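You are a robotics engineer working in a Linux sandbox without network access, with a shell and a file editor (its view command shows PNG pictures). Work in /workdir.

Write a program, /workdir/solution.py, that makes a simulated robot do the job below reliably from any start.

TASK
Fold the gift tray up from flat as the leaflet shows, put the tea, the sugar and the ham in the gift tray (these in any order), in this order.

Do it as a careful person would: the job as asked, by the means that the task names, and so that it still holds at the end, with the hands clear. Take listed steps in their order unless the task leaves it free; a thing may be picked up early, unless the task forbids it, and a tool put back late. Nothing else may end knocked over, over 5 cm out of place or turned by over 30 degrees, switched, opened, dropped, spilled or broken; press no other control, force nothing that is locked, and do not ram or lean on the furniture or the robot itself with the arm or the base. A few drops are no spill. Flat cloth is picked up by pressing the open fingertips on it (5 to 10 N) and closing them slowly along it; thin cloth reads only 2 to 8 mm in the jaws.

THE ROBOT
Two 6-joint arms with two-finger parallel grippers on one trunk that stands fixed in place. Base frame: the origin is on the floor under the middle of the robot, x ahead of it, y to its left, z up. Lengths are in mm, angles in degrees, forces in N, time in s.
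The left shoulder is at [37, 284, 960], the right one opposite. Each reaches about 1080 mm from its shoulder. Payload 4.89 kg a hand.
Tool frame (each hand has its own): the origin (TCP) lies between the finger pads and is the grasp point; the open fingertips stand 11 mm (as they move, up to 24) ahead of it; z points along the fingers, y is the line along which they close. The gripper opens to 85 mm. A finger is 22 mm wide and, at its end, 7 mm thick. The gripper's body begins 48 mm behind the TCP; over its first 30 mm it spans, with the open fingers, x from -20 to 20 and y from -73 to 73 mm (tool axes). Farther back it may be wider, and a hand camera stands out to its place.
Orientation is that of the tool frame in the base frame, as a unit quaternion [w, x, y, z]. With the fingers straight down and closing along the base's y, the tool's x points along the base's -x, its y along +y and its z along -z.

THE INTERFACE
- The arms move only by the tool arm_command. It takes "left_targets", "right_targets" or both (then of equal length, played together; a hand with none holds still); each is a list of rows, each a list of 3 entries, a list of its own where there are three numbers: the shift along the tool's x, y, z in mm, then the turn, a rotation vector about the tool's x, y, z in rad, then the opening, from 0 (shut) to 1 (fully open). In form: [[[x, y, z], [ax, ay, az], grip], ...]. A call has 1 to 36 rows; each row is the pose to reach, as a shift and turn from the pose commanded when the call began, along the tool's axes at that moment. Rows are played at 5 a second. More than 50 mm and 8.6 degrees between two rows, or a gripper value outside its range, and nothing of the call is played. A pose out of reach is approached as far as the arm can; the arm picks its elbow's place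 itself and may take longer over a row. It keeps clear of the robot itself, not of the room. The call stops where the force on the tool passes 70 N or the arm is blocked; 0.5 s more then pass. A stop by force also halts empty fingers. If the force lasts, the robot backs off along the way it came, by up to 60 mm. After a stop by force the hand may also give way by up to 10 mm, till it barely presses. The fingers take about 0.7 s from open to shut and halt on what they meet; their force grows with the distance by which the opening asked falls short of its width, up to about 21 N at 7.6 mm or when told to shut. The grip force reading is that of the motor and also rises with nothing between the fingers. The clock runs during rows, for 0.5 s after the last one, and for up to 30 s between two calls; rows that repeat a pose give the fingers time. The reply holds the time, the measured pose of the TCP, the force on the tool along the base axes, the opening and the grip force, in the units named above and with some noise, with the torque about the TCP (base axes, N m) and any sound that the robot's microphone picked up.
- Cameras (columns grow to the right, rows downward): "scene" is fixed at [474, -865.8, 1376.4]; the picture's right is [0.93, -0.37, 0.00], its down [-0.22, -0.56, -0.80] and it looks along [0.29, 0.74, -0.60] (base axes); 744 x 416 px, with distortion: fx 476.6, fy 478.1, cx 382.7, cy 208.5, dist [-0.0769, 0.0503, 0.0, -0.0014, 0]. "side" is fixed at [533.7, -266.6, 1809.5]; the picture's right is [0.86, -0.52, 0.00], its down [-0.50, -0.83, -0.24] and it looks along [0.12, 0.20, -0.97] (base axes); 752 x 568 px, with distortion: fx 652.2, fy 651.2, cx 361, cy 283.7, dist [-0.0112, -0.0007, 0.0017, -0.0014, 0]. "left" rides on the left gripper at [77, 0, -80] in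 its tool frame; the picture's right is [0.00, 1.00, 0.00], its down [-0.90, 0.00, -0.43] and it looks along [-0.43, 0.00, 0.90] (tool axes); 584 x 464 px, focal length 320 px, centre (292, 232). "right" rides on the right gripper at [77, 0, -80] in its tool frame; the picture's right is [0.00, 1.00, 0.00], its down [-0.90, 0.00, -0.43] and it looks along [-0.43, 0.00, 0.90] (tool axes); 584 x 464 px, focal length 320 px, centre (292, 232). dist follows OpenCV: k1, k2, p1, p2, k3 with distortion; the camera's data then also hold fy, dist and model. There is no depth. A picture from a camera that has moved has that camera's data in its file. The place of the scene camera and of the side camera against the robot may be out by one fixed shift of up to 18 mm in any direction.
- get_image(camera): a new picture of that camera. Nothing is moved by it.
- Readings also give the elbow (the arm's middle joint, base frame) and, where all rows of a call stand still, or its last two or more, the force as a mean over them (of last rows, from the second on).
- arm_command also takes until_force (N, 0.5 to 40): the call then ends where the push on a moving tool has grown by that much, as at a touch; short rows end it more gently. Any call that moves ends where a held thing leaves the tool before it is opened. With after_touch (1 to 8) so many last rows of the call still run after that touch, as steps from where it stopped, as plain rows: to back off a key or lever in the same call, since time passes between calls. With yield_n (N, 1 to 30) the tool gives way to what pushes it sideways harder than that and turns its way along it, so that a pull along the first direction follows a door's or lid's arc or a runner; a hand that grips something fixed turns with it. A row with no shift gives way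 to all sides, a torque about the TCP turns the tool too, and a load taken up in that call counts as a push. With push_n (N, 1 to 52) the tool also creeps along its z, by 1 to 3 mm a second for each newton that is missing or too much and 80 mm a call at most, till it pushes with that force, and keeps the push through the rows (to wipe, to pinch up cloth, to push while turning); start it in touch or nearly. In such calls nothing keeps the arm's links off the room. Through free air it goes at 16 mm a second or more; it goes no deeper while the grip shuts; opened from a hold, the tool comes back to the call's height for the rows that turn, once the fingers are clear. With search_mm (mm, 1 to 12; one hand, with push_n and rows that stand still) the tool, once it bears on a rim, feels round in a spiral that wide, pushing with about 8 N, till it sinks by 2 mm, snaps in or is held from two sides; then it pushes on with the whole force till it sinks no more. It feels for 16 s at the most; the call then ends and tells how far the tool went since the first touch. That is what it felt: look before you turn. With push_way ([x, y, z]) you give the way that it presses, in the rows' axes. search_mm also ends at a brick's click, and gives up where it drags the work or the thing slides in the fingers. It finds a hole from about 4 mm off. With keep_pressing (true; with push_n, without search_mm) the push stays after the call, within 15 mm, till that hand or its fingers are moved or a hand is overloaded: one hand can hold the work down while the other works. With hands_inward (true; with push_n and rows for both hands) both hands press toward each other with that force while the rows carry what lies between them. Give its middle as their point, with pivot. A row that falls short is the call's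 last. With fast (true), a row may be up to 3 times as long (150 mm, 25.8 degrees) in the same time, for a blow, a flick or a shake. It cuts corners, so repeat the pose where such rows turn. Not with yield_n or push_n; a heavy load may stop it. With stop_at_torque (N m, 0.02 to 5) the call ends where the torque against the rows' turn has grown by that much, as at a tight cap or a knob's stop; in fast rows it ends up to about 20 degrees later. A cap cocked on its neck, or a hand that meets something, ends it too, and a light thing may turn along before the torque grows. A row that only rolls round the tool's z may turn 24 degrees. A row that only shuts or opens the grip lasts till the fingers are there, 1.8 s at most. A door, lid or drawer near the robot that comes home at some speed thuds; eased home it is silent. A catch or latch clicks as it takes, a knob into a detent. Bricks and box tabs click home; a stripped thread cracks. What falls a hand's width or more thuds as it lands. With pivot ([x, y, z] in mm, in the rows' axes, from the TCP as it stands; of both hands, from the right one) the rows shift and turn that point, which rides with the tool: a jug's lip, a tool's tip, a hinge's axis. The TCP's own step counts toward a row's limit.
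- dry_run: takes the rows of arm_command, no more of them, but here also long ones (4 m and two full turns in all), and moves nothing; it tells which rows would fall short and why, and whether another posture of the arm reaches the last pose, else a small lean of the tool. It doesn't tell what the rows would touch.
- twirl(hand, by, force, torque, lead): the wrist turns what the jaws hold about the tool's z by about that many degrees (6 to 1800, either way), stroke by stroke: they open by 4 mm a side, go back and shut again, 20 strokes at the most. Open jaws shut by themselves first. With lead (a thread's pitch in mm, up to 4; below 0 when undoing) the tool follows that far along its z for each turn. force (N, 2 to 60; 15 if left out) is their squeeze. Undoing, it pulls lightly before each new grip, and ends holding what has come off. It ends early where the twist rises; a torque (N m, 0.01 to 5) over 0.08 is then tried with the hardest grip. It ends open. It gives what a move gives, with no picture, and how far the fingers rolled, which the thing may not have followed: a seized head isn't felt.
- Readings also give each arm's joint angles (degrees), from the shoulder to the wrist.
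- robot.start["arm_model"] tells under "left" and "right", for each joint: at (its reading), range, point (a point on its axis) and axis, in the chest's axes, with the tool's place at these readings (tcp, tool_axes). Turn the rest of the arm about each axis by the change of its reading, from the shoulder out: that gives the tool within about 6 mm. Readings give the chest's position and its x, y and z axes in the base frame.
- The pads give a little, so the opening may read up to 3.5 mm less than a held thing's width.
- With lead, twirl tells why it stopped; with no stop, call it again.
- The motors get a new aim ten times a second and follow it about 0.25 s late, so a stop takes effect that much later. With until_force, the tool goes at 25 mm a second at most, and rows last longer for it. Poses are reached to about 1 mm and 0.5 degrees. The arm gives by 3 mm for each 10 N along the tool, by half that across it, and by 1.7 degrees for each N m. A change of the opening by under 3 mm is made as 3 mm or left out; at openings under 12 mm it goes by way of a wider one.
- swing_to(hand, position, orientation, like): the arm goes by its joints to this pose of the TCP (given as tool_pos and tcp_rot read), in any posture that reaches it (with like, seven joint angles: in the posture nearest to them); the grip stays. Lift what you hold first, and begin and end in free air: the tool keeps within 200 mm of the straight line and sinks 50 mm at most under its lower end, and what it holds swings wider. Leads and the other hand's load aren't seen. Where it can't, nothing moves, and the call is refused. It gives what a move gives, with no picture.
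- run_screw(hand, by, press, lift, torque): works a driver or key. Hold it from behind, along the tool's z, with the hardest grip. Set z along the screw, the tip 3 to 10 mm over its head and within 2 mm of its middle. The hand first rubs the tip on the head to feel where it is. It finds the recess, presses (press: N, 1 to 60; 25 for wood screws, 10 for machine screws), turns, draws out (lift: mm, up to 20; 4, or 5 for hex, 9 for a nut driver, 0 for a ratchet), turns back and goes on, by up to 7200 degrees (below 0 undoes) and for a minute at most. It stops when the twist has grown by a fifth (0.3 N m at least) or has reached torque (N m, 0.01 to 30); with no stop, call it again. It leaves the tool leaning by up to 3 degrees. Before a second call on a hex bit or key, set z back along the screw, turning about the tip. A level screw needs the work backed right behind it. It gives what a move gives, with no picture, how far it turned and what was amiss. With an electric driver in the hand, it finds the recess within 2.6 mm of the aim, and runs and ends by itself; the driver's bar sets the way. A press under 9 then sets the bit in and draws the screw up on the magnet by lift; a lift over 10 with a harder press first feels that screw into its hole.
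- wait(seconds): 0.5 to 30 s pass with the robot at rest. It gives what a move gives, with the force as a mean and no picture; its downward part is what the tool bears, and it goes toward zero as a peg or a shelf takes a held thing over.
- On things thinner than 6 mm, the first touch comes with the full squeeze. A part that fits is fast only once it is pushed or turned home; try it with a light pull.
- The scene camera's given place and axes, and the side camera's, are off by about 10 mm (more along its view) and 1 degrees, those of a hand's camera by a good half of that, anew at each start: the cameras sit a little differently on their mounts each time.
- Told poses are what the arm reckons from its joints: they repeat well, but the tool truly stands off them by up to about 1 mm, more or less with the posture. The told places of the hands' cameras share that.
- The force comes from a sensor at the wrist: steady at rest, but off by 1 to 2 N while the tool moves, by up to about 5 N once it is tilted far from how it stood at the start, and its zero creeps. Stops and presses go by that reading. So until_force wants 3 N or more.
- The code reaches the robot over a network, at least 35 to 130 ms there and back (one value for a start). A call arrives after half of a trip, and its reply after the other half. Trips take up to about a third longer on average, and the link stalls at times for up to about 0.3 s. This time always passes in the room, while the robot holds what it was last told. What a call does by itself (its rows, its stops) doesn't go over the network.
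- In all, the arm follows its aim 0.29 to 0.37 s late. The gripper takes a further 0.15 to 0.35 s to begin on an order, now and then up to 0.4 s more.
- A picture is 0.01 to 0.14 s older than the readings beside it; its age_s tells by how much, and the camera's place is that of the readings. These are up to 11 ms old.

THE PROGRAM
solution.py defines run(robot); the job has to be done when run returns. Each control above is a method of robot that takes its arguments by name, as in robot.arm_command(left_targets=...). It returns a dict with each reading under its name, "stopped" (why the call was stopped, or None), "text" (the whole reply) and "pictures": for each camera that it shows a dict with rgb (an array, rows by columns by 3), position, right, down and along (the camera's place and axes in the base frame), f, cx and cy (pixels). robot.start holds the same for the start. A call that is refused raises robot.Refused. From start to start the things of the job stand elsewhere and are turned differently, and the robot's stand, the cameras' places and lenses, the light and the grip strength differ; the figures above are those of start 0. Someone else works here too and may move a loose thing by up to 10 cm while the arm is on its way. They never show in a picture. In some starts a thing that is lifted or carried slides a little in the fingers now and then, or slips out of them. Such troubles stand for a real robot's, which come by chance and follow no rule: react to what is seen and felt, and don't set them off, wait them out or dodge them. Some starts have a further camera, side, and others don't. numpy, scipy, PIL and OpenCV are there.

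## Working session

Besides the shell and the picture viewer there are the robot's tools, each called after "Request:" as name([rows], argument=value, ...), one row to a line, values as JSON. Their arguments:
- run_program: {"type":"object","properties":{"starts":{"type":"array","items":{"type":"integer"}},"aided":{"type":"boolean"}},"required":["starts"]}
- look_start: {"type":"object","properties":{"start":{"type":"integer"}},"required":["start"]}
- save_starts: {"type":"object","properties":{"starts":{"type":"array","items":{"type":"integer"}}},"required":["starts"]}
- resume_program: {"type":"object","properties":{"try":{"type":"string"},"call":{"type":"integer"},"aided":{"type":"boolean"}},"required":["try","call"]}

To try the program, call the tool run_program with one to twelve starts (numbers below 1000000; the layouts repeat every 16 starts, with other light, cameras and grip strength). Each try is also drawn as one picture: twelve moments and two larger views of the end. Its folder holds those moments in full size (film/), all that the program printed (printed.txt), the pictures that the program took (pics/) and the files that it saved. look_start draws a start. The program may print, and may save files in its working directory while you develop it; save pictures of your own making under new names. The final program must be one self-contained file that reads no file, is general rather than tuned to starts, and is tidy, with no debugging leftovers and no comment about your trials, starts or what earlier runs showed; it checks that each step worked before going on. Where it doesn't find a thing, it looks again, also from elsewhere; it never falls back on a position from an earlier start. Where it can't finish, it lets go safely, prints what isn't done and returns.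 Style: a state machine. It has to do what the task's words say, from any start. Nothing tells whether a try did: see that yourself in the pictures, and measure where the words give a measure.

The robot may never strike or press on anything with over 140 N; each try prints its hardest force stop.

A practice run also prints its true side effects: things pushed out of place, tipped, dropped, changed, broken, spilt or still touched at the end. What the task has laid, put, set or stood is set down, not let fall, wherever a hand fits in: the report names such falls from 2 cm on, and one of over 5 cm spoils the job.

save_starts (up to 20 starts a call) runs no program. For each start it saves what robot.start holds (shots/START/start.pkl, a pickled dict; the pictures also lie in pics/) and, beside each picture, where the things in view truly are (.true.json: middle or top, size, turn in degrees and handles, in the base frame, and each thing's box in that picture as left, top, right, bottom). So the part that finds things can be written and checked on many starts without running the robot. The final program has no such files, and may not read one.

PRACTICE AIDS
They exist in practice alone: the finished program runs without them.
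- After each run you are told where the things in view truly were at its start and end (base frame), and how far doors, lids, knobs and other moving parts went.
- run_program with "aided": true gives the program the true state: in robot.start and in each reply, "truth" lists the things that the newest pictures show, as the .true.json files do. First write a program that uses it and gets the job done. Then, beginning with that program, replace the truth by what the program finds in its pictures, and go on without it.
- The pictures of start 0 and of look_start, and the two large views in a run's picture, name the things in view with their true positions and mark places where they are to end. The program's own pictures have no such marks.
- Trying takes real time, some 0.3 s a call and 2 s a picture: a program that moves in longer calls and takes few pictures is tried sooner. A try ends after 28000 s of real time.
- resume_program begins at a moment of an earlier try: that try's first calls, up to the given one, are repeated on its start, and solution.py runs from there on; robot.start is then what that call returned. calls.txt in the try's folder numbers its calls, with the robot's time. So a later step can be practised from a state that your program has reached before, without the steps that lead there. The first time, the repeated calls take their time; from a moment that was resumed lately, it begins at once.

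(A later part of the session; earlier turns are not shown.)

```bash
cd /workdir; grep -vE "^    " runs/025_start7/log.txt | cut -c1-210 | grep -v '^>> inspect' | head -70; echo; grep -A1 "^== inspect" runs/025_start7/log.txt | grep truth | cut -c1-120 | head -20
```

```text
>> survey (after call 0)
== survey: tray [768.5  20.  749.6] 0.0 edge 603.0 -0.6 u None    -> calibrate 
>> calibrate (after call 6)
== calibrate: tray [770.2  20.2 739.5] -10.6 edge 605.0 -0.3 u None  {'tea': ([888.0, 370.0], -90), 'ham': ([812.0, -284.0], 0), 'sugar': ([724.0, -334.0], -90)} {'left': array([ 3.8, -1. ,  1.9, -0.1,  0.5, -0
== inspect: tray [772.6  27.1 739.5] -10.5 edge 605.0 -0.3 u 0 w [2, 0] e [0, 0, 0, 0] [('flat', 0), ('flat', 0)]   -> slide 
>> slide (after call 42)
== inspect: tray [701.    3.7 739.5] -4.5 edge 605.0 -0.3 u 0 w [2, 0] e [0, 0, 0, 0] [('flat', 0), ('flat', 0)]   -> slide 
>> slide (after call 54)
== inspect: tray [690.8  -0.1 739.5] -0.8 edge 605.0 -0.3 u 0 w [2, 0] e [0, 0, 0, 0] [('flat', 0), ('flat', 0)]   -> long_wall 
>> long_wall (after call 67)
== inspect: tray [692.    1.5 739.5] -1.7 edge 605.0 -0.3 u 0 w [110, 0] e [15, 0, -45, 0] [('flat', 0), ('flat', 0)]   -> carry 
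>> carry (after call 88)
== inspect: tray [691.4  -0.8 739.5] -0.2 edge 605.0 -0.3 u 0 w [2, 92] e [0, -30, 0, -30] [('flat', 0), ('flat', 0)]   -> long_wall 
>> long_wall (after call 97)
== inspect: tray [693.2  -0.3 739.5] -1.5 edge 605.0 -0.3 u 0 w [90, 92] e [-30, -30, -30, -30] [('flat', 0), ('flat', 0)]   -> ears 
>> ears (after call 118)
== inspect: tray [694.7   0.5 739.5] -2.0 edge 605.0 -0.3 u 0 w [90, 90] e [15, 75, 15, -30] [('flat', 0), ('flat', 0)]   -> ears 
>> ears (after call 137)
== inspect: tray [694.6   0.5 739.5] -2.0 edge 605.0 -0.3 u 0 w [88, 90] e [75, 75, 30, -30] [('flat', 0), ('flat', 0)]   -> ears 
>> ears (after call 153)
== inspect: tray [695.3  -0.5 739.5] -2.3 edge 605.0 -0.3 u 0 w [90, 88] e [15, 75, 15, 75] [('flat', 0), ('flat', 0)]   -> ears 
>> ears (after call 171)
== inspect: tray [695.9  -0.7 739.5] -2.3 edge 605.0 -0.3 u 0 w [88, 88] e [30, 75, 90, 75] [('flat', 0), ('flat', 0)]   -> ears 
>> ears (after call 185)
== inspect: tray [695.9  -0.4 739.5] -2.2 edge 605.0 -0.3 u 0 w [88, 88] e [90, 75, 60, 75] [('flat', 0), ('flat', 0)]   -> carry 
>> carry (after call 199)
== inspect: tray [691.4   0.1 739.5] 34.4 edge 605.0 -0.3 u 0 w [88, 92] e [75, 75, 75, 75] [('flat', 0), ('flat', 0)]   -> outer_wall 
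>> outer_wall (after call 207)
== inspect: tray [691.1   1.1 739.5] 34.7 edge 605.0 -0.3 u 0 w [82, 78] e [90, 75, 75, 60] [('raised', 45), ('flat', 0)]   -> carry 
>> carry (after call 224)
== inspect: tray [689.5  -1.8 739.5] -35.0 edge 605.0 -0.3 u 0 w [82, 92] e [90, 90, 75, 75] [('raised', 40), ('flat', 0)]   -> outer_wall 
>> outer_wall (after call 233)
== inspect: tray [689.4  -1.6 739.5] -35.0 edge 605.0 -0.3 u 0 w [78, 78] e [75, 75, 90, 75] [('raised', 40), ('raised', 45)]   -> carry 
>> carry (after call 250)
== inspect: tray [739.9   0.1 739.5] -0.2 edge 605.0 -0.3 u 0 w [78, 90] e [75, 90, 75, 90] [('raised', 35), ('raised', 40)]   -> roll 
>> roll (after call 258)
== inspect: tray [739.9   1.1 739.5] 0.1 edge 605.0 -0.3 u 0 w [86, 88] e [90, 90, 75, 90] [('loose', 45), ('raised', 30)]   -> roll 
>> roll (after call 281)
!! Setback at the step 'roll': stopped in row 3 (left hand): the held thing left the tool; the commanded pose is now the measured one
== inspect: tray [741.3  -4.5 739.5] 0.2 edge 605.0 -0.3 u 0 w [90, 88] e [60, 60, 15, 75] [('loose', 50), ('flat', 15)]   -> carry 
>> carry (after call 301)
== inspect: tray [690.8  -2.7 739.5] -0.2 edge 605.0 -0.3 u 0 w [88, 88] e [30, 75, 60, 75] [('loose', 45), ('flat', 10)]   -> ears 
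>> ears (after call 310)
== inspect: tray [708.3 -25.7 739.5] -11.2 edge 605.0 -0.3 u 0 w [94, 86] e [45, 45, 0, 75] [('loose', 50), ('flat', 15)]   -> carry 
>> carry (after call 324)
== inspect: tray [690.4  -0.5 739.5] -0.3 edge 605.0 -0.3 u 0 w [88, 88] e [30, 30, 75, 75] [('loose', 45), ('flat', 15)]   -> ears 
!! Giving up at the step 'ears'.
!! Not done: the gift tray isn't fully folded.
!! Not done: the tea isn't in the gift tray.
!! Not done: the ham isn't in the gift tray.
!! Not done: the sugar isn't in the gift tray.

      truth w -0 -0 |l e 0 -0 o 0 -0 -0 |r e -0 -0 o 0 -0 -0 | 773 26 741 -101.0 
      truth w 0 0 |l e 0 0 o 0 -0 -0 |r e 0 0 o 0 0 0 | 701 3 741 -95.0 
      truth w 0 0 |l e 0 0 o -0 0 0 |r e 0 0 o -0 0 0 | 691 0 742 -91.0 
      truth w 0 92 |l e 0 -32 o 0 0 0 |r e 0 -32 o 0 0 0 | 692 0 741 -92.0 
      truth w 0 90 |l e 0 -32 o 0 0 0 |r e 0 -32 o 0 0 0 | 691 -1 741 90.0 
      truth w 93 90 |l e -35 -32 o 0 0 0 |r e -35 -32 o 0 0 0 | 693 -1 741 88.0 
      truth w 87 88 |l e -35 -32 o 0 0 0 |r e 68 64 o 0 0 0 | 695 -1 741 88.0 
      truth w 86 88 |l e -35 -32 o 0 0 0 |r e 70 64 o 0 0 0 | 695 -1 741 88.0 
      truth w 88 86 |l e 67 67 o 0 0 0 |r e 70 64 o 0 0 0 | 695 -1 741 88.0 
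      truth w 86 86 |l e 67 67 o 0 0 0 |r e 71 64 o 0 0 0 | 696 -1 741 88.0 
      truth w 86 86 |l e 67 67 o 0 0 0 |r e 72 64 o 0 0 0 | 695 -1 741 88.0 
      truth w 86 90 |l e 67 67 o 0 0 0 |r e 71 64 o 0 0 0 | 691 0 741 124.0 
      truth w 80 76 |l e 67 67 o 0 0 0 |r e 77 73 o 45 1 1 | 691 -1 741 124.0 
      truth w 80 90 |l e 66 67 o 0 -0 -0 |r e 74 86 o 39 1 1 | 689 -2 741 55.0 
      truth w 76 77 |l e 74 74 o 45 1 1 |r e 72 71 o 39 1 1 | 689 -2 741 55.0 
      truth w 76 89 |l e 71 85 o 40 1 1 |r e 71 84 o 37 1 1 | 739 0 741 90.0 
      truth w 83 86 |l e 74 79 o 30 1 1 |r e 81 84 o 48 32 69 | 740 0 741 90.0 
      truth w 87 87 |l e 68 68 o 13 1 1 |r e 75 75 o 21 90 8 | 741 -6 741 90.0 
      truth w 87 87 |l e 67 67 o 13 1 1 |r e 72 71 o 15 90 7 | 690 -3 741 90.0 
      truth w 87 84 |l e 66 67 o 13 1 1 |r e 73 64 o 18 90 7 | 708 -26 741 79.0 
```

```bash
cd /workdir; ls dev dev/p runs; cat dev/mk.sh; cat dev/p/a_head.py dev/p/b_arms.py
```

```text
dev:
e1.py
e10.py
e11.py
e12.py
e13.py
e14.py
e15.py
e16.py
e17.py
e18.py
e19.py
e2.py
e20.py
e3.py
e4.py
e5.py
e6.py
e7.py
e8.py
e9.py
fold0.py
fold1.py
fold2.py
lib0.py
mk.sh
mont.py
p
rect.py

dev/p:
a_head.py
b_arms.py
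c_eyes.py
d_job.py
t_gather.py
z_dbg.py

runs:
002_start4
003_start4
004_start4
005_start4
006_start4
007_start4
008_start4
009_start4
010_start7
011_start7
012_start7
013_start7
014_start7
015_start7
016_start7
017_start7
018_start7
019_start7
020_start7
021_start7
022_start7
023_start7
024_start10
024_start12
024_start8
025_start7
#!/bin/bash
cd /workdir/dev/p; cat a_head.py b_arms.py c_eyes.py d_job.py "$@" > /workdir/solution.py; python3 -m py_compile /workdir/solution.py
"""Fold a gift tray from its flat blank, then put the tea, the sugar and the ham in it.

The blank is slid to the table's front edge, so that a finger can get under its flaps.
One hand holds the base down while the other folds: long walls, ears, outer end walls,
and last the inner end walls, whose tabs are pressed into their slots.  After every step
a hand camera measures the tray, and what it shows chooses the next state.

Lengths are in mm, angles in degrees, forces in N.
"""
from collections import Counter, namedtuple

import cv2
import numpy as np
from scipy.optimize import least_squares
from scipy.spatial.transform import Rotation

X, Y, Z = np.eye(3)
HANDS = ("left", "right")
SIDE = {"left": 1, "right": -1}
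HAND = {1: "left", -1: "right"}
OTHER = {"left": "right", "right": "left"}

# The robot.
ARM_BASE = {"left": np.array([60.0, 420.0, 960.0]), "right": np.array([60.0, -420.0, 960.0])}
WRIST_BEHIND_TCP, WRIST_ASIDE, WRIST_LINK, EASY_SPAN = 242.0, 134.0, 100.0, 795.0
FULL_OPENING = 85.0
FINGER_HALF_WIDTH = 11.0
CAMERA_OFFSET = np.array([77.0, 0.0, -80.0])
ROWS_PER_CALL = 36

# The blank, in its own frame: u runs along it, v across it, both from its middle.
CARD = 3.0
BASE_U, BASE_V = 108.0, 66.5
GOLD_U, GOLD_V = 86.3, 53.0
WALL, WALL_TOP, INNER_WALL = 55.0, 7.0, 54.0
EAR_U = 105.0
EAR_OUTLINE = np.array([(0, 2), (62.5, 2), (62.5, 36.5), (38, 50.5), (0, 52.5)])
BLANK_OUTLINE = np.array([(227, 62), (168, 120), (-168, 120), (-227, 62),
                          (-227, -62), (-168, -120), (168, -120), (227, -62)], float)
FRONT, BACK = 1, -1

# The goods: size (length, width, height), tint against the table top, the side that the
# jaws span, and the place (u, v) in the tray.
Kind = namedtuple("Kind", "size tint spread span place")
GOODS = {
    "tea": Kind((88, 50, 21), (0.15, 0.02), (0.075, 0.07), 50, (46, 0)),
    "ham": Kind((52, 52, 23), (-0.60, -0.25), (0.38, 0.30), 52, (-46, 27)),
    "sugar": Kind((60, 44, 21), (0.42, -0.33), (0.14, 0.17), 60, (-39, -29)),
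}


class Setback(Exception):
    """A step didn't go as planned; the job looks again and tries anew."""


# ------------------------------------------------------------------------------- geometry

Pose = namedtuple("Pose", "position axes opening")


def cos(angle):
    return np.cos(np.radians(angle))


def sin(angle):
    return np.sin(np.radians(angle))


def heading(angle):
    return np.array([cos(angle), sin(angle), 0.0])


def bearing(vector):
    return np.degrees(np.arctan2(vector[1], vector[0]))


def wrap(angle, period=360.0):
    return (angle + period / 2) % period - period / 2


def spin(axis, angle):
    return Rotation.from_rotvec(np.radians(angle) * axis / np.linalg.norm(axis)).as_matrix()


def upright(yaw):
    """Tool axes with the fingers straight down; at yaw 0 the camera is on the robot's side."""
    return spin(Z, yaw) @ np.diag([-1.0, 1.0, -1.0])


def leaning(yaw, toward, angle):
    """Upright tool axes, with the wrist then tipped toward a level direction."""
    return spin(np.cross(Z, toward), angle) @ upright(yaw)


def tip_reach(opening):
    """How far the fingertips stand ahead of the TCP."""
    return np.interp(opening, [0, 20, 40, 60, 75, 85], [23.7, 23.7, 22.2, 18.7, 14.6, 10.8])


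def tips_at(point, axes, opening=0.0):
    """The pose that has the middle of the fingertips at a point."""
    return Pose(point - tip_reach(opening) * axes[:, 2], axes, opening)


def nail_at(point, axes):
    """The pose that has the shut fingertips' edge, the one away from the camera, at a point."""
    return tips_at(point + FINGER_HALF_WIDTH * axes[:, 0], axes)


def raised(pose, by):
    return pose._replace(position=pose.position + by * Z)


def swung(pose, pivot, rotation):
    return Pose(pivot + rotation @ (pose.position - pivot), rotation @ pose.axes, pose.opening)


def yaw_of(pose):
    return bearing(-pose.axes[:, 0])


def span(hand, pose):
    """How far the arm's two long links have to stretch for a pose."""
    wrist = pose.position - WRIST_BEHIND_TCP * pose.axes[:, 2] - ARM_BASE[hand]
    return np.hypot(np.sqrt(max(wrist[:2] @ wrist[:2] - WRIST_ASIDE ** 2, 0)) - WRIST_LINK, wrist[2])


def within_reach(hand, pose, pivot, axis=None):
    """The pose, tipped about the pivot toward the arm's base as far as the reach asks."""
    best_axis = np.cross(Z, ARM_BASE[hand] - pivot)
    axis = best_axis if axis is None else np.copysign(1, axis @ best_axis) * axis
    choices = [swung(pose, pivot, spin(axis, angle)) for angle in range(0, 31, 3)]
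    return next((choice for choice in choices if span(hand, choice) < EASY_SPAN), choices[-1])


class Frame:
    """A level frame on the table top; at yaw 0, u points to the left and v to the robot."""

    def __init__(self, origin, yaw):
        self.origin = np.array(origin, float)
        self.yaw = yaw
        self.U, self.V = heading(yaw + 90), heading(yaw + 180)

    def at(self, u, v, z=0.0):
        return self.origin + np.multiply.outer(u, self.U) + np.multiply.outer(v, self.V) + z * Z

    def local(self, points):
        offset = np.asarray(points) - self.origin
        return offset @ self.U, offset @ self.V

    def toward(self, goal, share, turn):
        return Frame(self.origin + share * (goal - self.origin), self.yaw + share * turn)

    def near(self, other, distance, angle):
        return (np.linalg.norm((self.origin - other.origin)[:2]) < distance
                and abs(wrap(self.yaw - other.yaw, 180)) < angle)


# --------------------------------------------------------------------------------- motion

class Arms:
    """Plays paths of poses on one arm or both, and keeps the latest readings."""

    def __init__(self, robot):
        self.robot = robot
        self.reply = robot.start
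        self.clicks = 0
        self.aim = {hand: self.measured(hand, min(self.width(hand), FULL_OPENING)) for hand in HANDS}

    def position(self, hand):
        return np.array(self.reply[hand + "_tool_pos"], float)

    def axes(self, hand):
        w, x, y, z = self.reply[hand + "_tcp_rot"]
        return Rotation.from_quat([x, y, z, w]).as_matrix()

    def force(self, hand):
        return np.array(self.reply[hand + "_ft_force"], float)

    def width(self, hand):
        return float(self.reply[hand + "_width"])

    def measured(self, hand, opening):
        return Pose(self.position(hand), self.axes(hand), opening)

    def tips(self, hand):
        return self.position(hand) + tip_reach(self.width(hand)) * self.axes(hand)[:, 2]

    def take_aim_from_readings(self, hand):
        self.aim[hand] = self.measured(hand, self.aim[hand].opening)

    def subdivide(self, paths, step, turn):
        """Cuts the hands' paths into equally many rows of at most that step and turn."""
        rows = {hand: [] for hand in paths}
        last = {hand: self.aim[hand] for hand in paths}
        for k in range(max(map(len, paths.values()))):
            goal = {hand: path[min(k, len(path) - 1)] for hand, path in paths.items()}
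            shift = {hand: goal[hand].position - last[hand].position for hand in paths}
            twist = {hand: Rotation.from_matrix(last[hand].axes.T @ goal[hand].axes).as_rotvec()
                     for hand in paths}
            need = max(max(np.linalg.norm(shift[hand]) / step, np.degrees(np.linalg.norm(twist[hand])) / turn)
                       for hand in paths)
            count = max(1, int(np.ceil(need - 1e-6)))
            for hand in paths:
                for share in np.arange(1, count + 1) / count:
                    axes = last[hand].axes @ Rotation.from_rotvec(share * twist[hand]).as_matrix()
                    rows[hand].append(Pose(last[hand].position + share * shift[hand], axes, goal[hand].opening))
            last = goal
        return rows

    def targets(self, hand, poses):
        position, axes, _ = self.aim[hand]
        return [[(axes.T @ (pose.position - position)).tolist(),
                 Rotation.from_matrix(axes.T @ pose.axes).as_rotvec().tolist(),
                 float(np.clip(pose.opening / FULL_OPENING, 0, 1))] for pose in poses]

    def play(self, paths, step=40.0, turn=8.0, **options):
        """Plays the paths; returns whether a touch that was asked for ended them."""
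        rows = self.subdivide(paths, step, turn)
        done, count = 0, max(map(len, rows.values()))
        while done < count:
            batch = {hand: rows[hand][done:done + ROWS_PER_CALL] for hand in paths}
            targets = {hand + "_targets": self.targets(hand, batch[hand]) for hand in paths}
            self.reply = self.robot.arm_command(**targets, **options)
            self.clicks += sum(line.count("click") for line in self.reply["text"].splitlines()
                               if line.startswith("heard"))
            stopped = self.reply["stopped"]
            for hand in paths:
                self.aim[hand] = batch[hand][-1]
                if stopped or "push_n" in options:
                    self.take_aim_from_readings(hand)
            if not stopped:
                done += ROWS_PER_CALL
            elif "until_force" in options and "as much as was asked" in stopped:
                return True
            elif "held thing left" in stopped and all(self.aim[hand].opening < 1 for hand in paths):
                done += max(1, int(next(word for word in stopped.split() if word.isdigit())) - 1)
            else:
                raise Setback(stopped)
        return False

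    def go(self, hand, path, **options):
        return self.play({hand: path}, **options)

    def fly(self, paths, step=40.0):
        """Plays paths that end in free air, and makes sure that the hands get there."""
        self.play(paths, step)
        for _ in range(3):
            astray = [hand for hand in paths if self.miss(hand, paths[hand][-1]) > 1.5]
            if not astray:
                return
            for hand in astray:
                self.take_aim_from_readings(hand)
            self.play({hand: paths[hand][-1:] for hand in astray}, step)
        if any(self.miss(hand, paths[hand][-1]) > 4 for hand in paths):
            for hand in paths:
                self.take_aim_from_readings(hand)
            raise Setback("a pose is out of reach")

    def miss(self, hand, pose):
        twist = Rotation.from_matrix(self.axes(hand).T @ pose.axes).magnitude()
        return max(np.linalg.norm(self.position(hand) - pose.position), 1.5 * np.degrees(twist))

    def set_opening(self, hand, opening):
        self.go(hand, [self.aim[hand]._replace(opening=opening)] * 2)

    def touch(self, hand, pose, force=4.0):
        """Comes down to a pose, ever more slowly; returns whether something was met."""
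        room = self.aim[hand].position[2] - pose.position[2]
        return self.go(hand, [raised(pose, by) for by in range(16, -1, -2) if by < room], step=5.0,
                       until_force=force)

    def press(self, hand, force, rows=4):
        """Presses straight down, and keeps pressing till that hand moves again."""
        self.go(hand, [self.aim[hand]] * rows, push_n=force, keep_pressing=True,
                push_way=(self.aim[hand].axes.T @ -Z).tolist())

    def wait(self, seconds):
        self.reply = self.robot.wait(seconds=seconds)
```

```bash
cd /workdir; cat dev/p/c_eyes.py
```

```text
# ---------------------------------------------------------------------------------- sight

class Picture:
    """A hand camera's picture.

    Its colours are kept as tints: log red/green and log blue/green, less those of the
    table top, which takes out the light and the camera's cast.  The mount is the
    camera's error (shift and rotation vector in its own axes), found by calibration.
    """

    def __init__(self, data, mount):
        self.told_position = np.array(data["position"], float)
        self.told_axes = np.column_stack([data["right"], data["down"], data["along"]])
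        self.focal, self.centre = data["f"], np.array([data["cx"], data["cy"]], float)
        self.set_mount(mount)
        log = np.log(cv2.GaussianBlur(np.asarray(data["rgb"], np.float32), (0, 0), 0.7) + 4)
        tint = np.dstack([log[..., 0] - log[..., 1], log[..., 2] - log[..., 1], log[..., 1]])
        green = (tint[..., 0] < -0.02) & (tint[..., 0] > -0.35) & (tint[..., 1] < -0.1)
        if green.mean() < 0.01:
            raise Setback("the table isn't in view")
        self.tint = tint - np.median(tint[green], axis=0)

    def set_mount(self, mount):
        self.position = self.told_position + self.told_axes @ mount[:3]
        self.axes = self.told_axes @ Rotation.from_rotvec(np.radians(mount[3:])).as_matrix()

    def project(self, points):
        seen = (points - self.position) @ self.axes
        return self.centre + self.focal * seen[..., :2] / np.maximum(seen[..., 2:], 1.0)

    def on_plane(self, pixels, height):
        rays = np.column_stack([(pixels - self.centre) / self.focal, np.ones(len(pixels))]) @ self.axes.T
        return self.position + rays * (height - self.position[2]) / rays[:, 2:]

    def sample(self, points):
        """The tints at a two-dimensional array of points; NaN outside the picture."""
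        pixels = self.project(points).astype(np.float32)
        return cv2.remap(self.tint, pixels[..., 0], pixels[..., 1], cv2.INTER_LINEAR,
                         borderValue=(np.nan,) * 3)


class Grid:
    """A square of a level plane; columns run along x and rows along y."""

    def __init__(self, middle, half_size, cell):
        self.cell = cell
        self.corner = np.array(middle, float) - half_size * (X + Y)
        steps = np.arange(0, 2 * half_size, cell)
        self.points = self.corner + steps[None, :, None] * X + steps[:, None, None] * Y

    def point(self, column, row):
        return self.corner + self.cell * (column * X + row * Y)


def is_card(tint):
    return tint[..., 0] > 0.7


def is_table(tint):
    return (abs(tint[..., 0]) < 0.07) & (abs(tint[..., 1]) < 0.09)


def is_floor(tint):
    return (tint[..., 0] > 0.25) & (tint[..., 0] < 0.6) & (tint[..., 1] > -0.14)


def disc(radius):
    return cv2.getStructuringElement(cv2.MORPH_ELLIPSE, (2 * int(radius) + 1,) * 2)


def largest_patch(mask):
    _, labels, stats, _ = cv2.connectedComponentsWithStats(mask.astype(np.uint8))
    if len(stats) < 2:
        return np.zeros_like(mask, bool)
    return labels == 1 + np.argmax(stats[1:, cv2.CC_STAT_AREA])


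def table_height(pictures):
    """The height at which the pictures agree best on where the card lies."""
    middle = np.mean([picture.position for picture in pictures], axis=0)

    def agreement(height):
        grid = Grid([middle[0] + 200, middle[1], height], 500, 5)
        tints = [picture.sample(grid.points) for picture in pictures]
        card = sum(is_card(tint).astype(int) for tint in tints)
        table = sum(is_table(tint).astype(int) for tint in tints)
        agreed = np.sum(card * (card - 1) / 2)
        return agreed / (agreed + np.sum(card * table) + 100)

    height = max(np.arange(middle[2] - 700, middle[2] - 250, 5), key=agreement)
    return height if agreement(height) > 0.5 else None


def find_card(pictures, grid):
    """The middle of the biggest patch of red card, or None."""
    patch = largest_patch(np.any([is_card(picture.sample(grid.points)) for picture in pictures], axis=0))
    return grid.points[patch].mean(axis=0) if patch.sum() * grid.cell ** 2 > 15000 else None


def find_edge(pictures, grid):
    """A frame on the table's front edge, with v pointing off the table; or None."""
    points = []
    for picture in pictures:
        tint = picture.sample(grid.points)
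        table = cv2.blur(is_table(tint).astype(np.float32), (9, 1))
        floor = cv2.blur(is_floor(tint).astype(np.float32), (9, 1))
        step = np.minimum(table[:, 12:], floor[:, :-12])
        for row in np.flatnonzero(step.max(axis=1) > 0.7):
            columns = np.flatnonzero(step[row] > 0.7)
            points.append(grid.point(columns[columns < columns[0] + 12].mean() + 6, row))
    if len(points) * grid.cell < 100:
        return None
    x, y = np.array(points)[:, :2].T
    line = least_squares(lambda p: np.r_[p[0] + p[1] * y - x, 300 * p[1]], [np.median(x), 0.0],
                         loss="cauchy", f_scale=3.0).x
    return Frame([line[0], 0.0, grid.corner[2]], -np.degrees(np.arctan(line[1])))


def gold_line():
    """Points (u, v) along the gold border printed on the base, and its normal at each."""
    points, normals = [], []
    for sign in (1, -1):
        for u in np.linspace(-GOLD_U + 8, GOLD_U - 8, 32):
            points.append((u, sign * GOLD_V))
            normals.append((0, sign))
        for v in np.linspace(-GOLD_V + 8, GOLD_V - 8, 20):
            points.append((sign * GOLD_U, v))
            normals.append((sign, 0))
    return np.array(points), np.array(normals, float)


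GOLD_POINTS, GOLD_NORMALS = gold_line()


def search_gold(picture, middle):
    """The rough frame of the gold border somewhere around a point of the table top."""
    grid = Grid(middle + CARD * Z, 260, 1.0)
    red = np.nan_to_num(picture.sample(grid.points)[..., 0])
    ground = cv2.morphologyEx(red, cv2.MORPH_CLOSE, disc(3))
    lines = np.clip((ground - red - 0.08) / 0.15, 0, 1) * (ground > 0.75)
    lines = cv2.GaussianBlur(lines.astype(np.float32), (0, 0), 2.0)[::2, ::2]
    best = (-1.0, None)
    for yaw in range(-90, 90, 2):
        spots = np.round(Frame(0 * Z, yaw).at(*GOLD_POINTS.T)[:, :2] / 2).astype(int) + 52
        stencil = np.zeros((105, 105), np.float32)
        stencil[spots[:, 1], spots[:, 0]] = 1
        _, score, _, (column, row) = cv2.minMaxLoc(cv2.matchTemplate(lines, stencil, cv2.TM_CCORR))
        if score > best[0]:
            best = score, Frame(grid.point(2 * (column + 52), 2 * (row + 52)) - CARD * Z, yaw)
    return best[1]


def trace_gold(picture, frame, reach):
    """Which points of the border show within reach of where the frame has them, and their pixels."""
    across = np.arange(-reach - 3, reach + 3.1, 0.5)
    spots = GOLD_POINTS[:, None] + across[:, None] * GOLD_NORMALS[:, None]
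    red = np.nan_to_num(picture.sample(frame.at(spots[..., 0], spots[..., 1], CARD))[..., 0])
    ground = np.minimum(red[:, :-12], red[:, 12:])
    dip = np.where(ground > 0.75, ground - red[:, 6:-6], 0)
    which = np.flatnonzero(dip.max(axis=1) > 0.12)
    peak = dip[which].argmax(axis=1)[:, None]
    weight = np.clip(dip[which] - dip[which].max(axis=1, keepdims=True) / 2, 0, None)
    weight *= abs(np.arange(dip.shape[1]) - peak) <= 4
    offset = weight @ across[6:-6] / weight.sum(axis=1)
    found = GOLD_POINTS[which] + offset[:, None] * GOLD_NORMALS[which]
    return which, picture.project(frame.at(*found.T, CARD))


def gold_misfit(picture, frame, which, pixels):
    seen = np.column_stack(frame.local(picture.on_plane(pixels, frame.origin[2] + CARD)))
    return np.sum((seen - GOLD_POINTS[which]) * GOLD_NORMALS[which], axis=1)


def find_tray(picture, middle, tolerance=1.0):
    """The tray's frame, from the gold border on its base; None if that isn't seen."""
    frame = search_gold(picture, middle)
    for reach in (6, 4):
        which, pixels = trace_gold(picture, frame, reach)
        if len(which) < 30:
            return None

        def frame_of(p):
            return Frame([p[0], p[1], middle[2]], p[2])

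        fit = least_squares(lambda p: gold_misfit(picture, frame_of(p), which, pixels),
                            [*frame.origin[:2], frame.yaw], loss="soft_l1", f_scale=tolerance / 2)
        frame = frame_of(fit.x)
    normals = GOLD_NORMALS[which][abs(fit.fun) < tolerance]
    if len(normals) < 35 or np.count_nonzero(normals, axis=0).min() < 8:
        return None
    return Frame(frame.origin, wrap(frame.yaw, 180))


def fit_mount(views, frame):
    """The camera's mount from its pictures of the blank at rest; None if they disagree."""
    def misfits(p):
        for picture, trace in views:
            picture.set_mount(p[:6])
            yield gold_misfit(picture, Frame([p[6], p[7], frame.origin[2]], p[8]), *trace)

    slack = np.array([6.0, 6.0, 6.0, 0.6, 0.6, 0.6])
    fit = least_squares(lambda p: np.concatenate([*misfits(p), p[:6] / slack]),
                        np.r_[np.zeros(6), frame.origin[:2], frame.yaw], loss="soft_l1", f_scale=0.7)
    worst = max(np.percentile(abs(misfit), 75) for misfit in misfits(fit.x))
    return fit.x[:6] if worst < 1.0 and np.all(abs(fit.x[:6]) < 4 * slack) else None


# An end's three hinges (outer wall, wall top, inner wall) in each of its states.
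END_SHAPES = ([("flat", (0, 0, 0))]
              + [("flat" if a < 25 else "raised", (a, 2, 2)) for a in range(10, 80, 5)]
              + [("loose", (a, 45, 55)) for a in range(45, 76, 5)]
              + [("rolled", (90, 90, 90))])
Folds = namedtuple("Folds", "walls ears ends")


def panels(frame, folds):
    """The corners of every panel of the tray."""
    yield frame.at(BASE_U * np.array([1, 1, -1, -1]), BASE_V * np.array([1, -1, -1, 1]), CARD / 2)
    for side, angle in folds.walls.items():
        up = side * cos(angle) * frame.V + sin(angle) * Z
        inward = cos(angle) * Z - side * sin(angle) * frame.V
        feet = {end: frame.at(end * EAR_U, side * BASE_V, CARD / 2) for end in (1, -1)}
        yield np.array([feet[1], feet[-1], feet[-1] + WALL * up, feet[1] + WALL * up])
        for end, foot in feet.items():
            along = end * cos(folds.ears[end, side]) * frame.U + sin(folds.ears[end, side]) * inward
            yield foot + EAR_OUTLINE @ np.array([along, up])
    for end, (_, hinges) in folds.ends.items():
        foot = frame.at(end * BASE_U, 0, CARD / 2)
        for angle, length, half in zip(np.cumsum(hinges), (WALL, WALL_TOP, INNER_WALL), (67.5, 65, 62)):
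            head = foot + length * (end * cos(angle) * frame.U + sin(angle) * Z)
            yield np.array([foot, foot, head, head]) + half * np.outer([1, -1, -1, 1], frame.V)
            foot = head


def measure_folds(picture, frame):
    """The hinge angles whose outline fits the red card in the picture best."""
    evidence = is_card(picture.tint).astype(np.float32) - (is_table(picture.tint) | is_floor(picture.tint))
    folds = Folds({FRONT: 45, BACK: 45}, {(end, side): 0 for end in (1, -1) for side in (FRONT, BACK)},
                  {end: END_SHAPES[0] for end in (1, -1)})

    def fit():
        outline = np.zeros(evidence.shape, np.uint8)
        for corners in panels(frame, folds):
            cv2.fillConvexPoly(outline, np.round(8 * picture.project(corners)).astype(np.int32), 1, shift=3)
        return float(np.sum(evidence, where=outline.astype(bool)))

    for _ in range(2):
        for part, choices in ((folds.walls, range(0, 111, 2)), (folds.ends, END_SHAPES),
                              (folds.ears, range(-60, 91, 15))):
            for key in part:
                scores = []
                for part[key] in choices:
                    scores.append(fit())
                part[key] = choices[int(np.argmax(scores))]
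    return folds


def find_goods(picture, name, grid):
    """Every (misfit, frame) at which the picture shows that thing; u runs along its length."""
    kind = GOODS[name]
    length, width, height = kind.size
    tint = picture.sample(grid.points + height * Z)
    mask = np.all(abs(tint[..., :2] - kind.tint) < kind.spread, axis=-1).astype(np.uint8)
    mask = cv2.medianBlur(mask, 3)
    mask = cv2.morphologyEx(mask, cv2.MORPH_CLOSE, disc(max(1, 3 / grid.cell)))
    contours, _ = cv2.findContours(mask, cv2.RETR_EXTERNAL, cv2.CHAIN_APPROX_SIMPLE)
    cv2.drawContours(mask, contours, -1, 1, cv2.FILLED)
    mask = cv2.morphologyEx(mask, cv2.MORPH_OPEN, disc(6 / grid.cell))
    found = []
    for contour in cv2.findContours(mask, cv2.RETR_EXTERNAL, cv2.CHAIN_APPROX_SIMPLE)[0]:
        middle, sides, angle = cv2.minAreaRect(contour)
        for quarter in (0, 1):
            frame = Frame(grid.point(*middle), wrap(angle + 90 * quarter - 90, 180))
            seen = (np.roll(sides, quarter) + 1) * grid.cell
            camera = np.array(frame.local(picture.position))
            slant = height / (picture.position[2] - frame.origin[2])
            flank = np.clip(abs(camera) - seen / 2, 0, None) * slant
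            misfit = np.abs(seen - flank - (length, width)).max()
            if misfit < 14:
                found.append((misfit, Frame(frame.at(*(-np.sign(camera) * flank / 2)), frame.yaw)))
    return found
```

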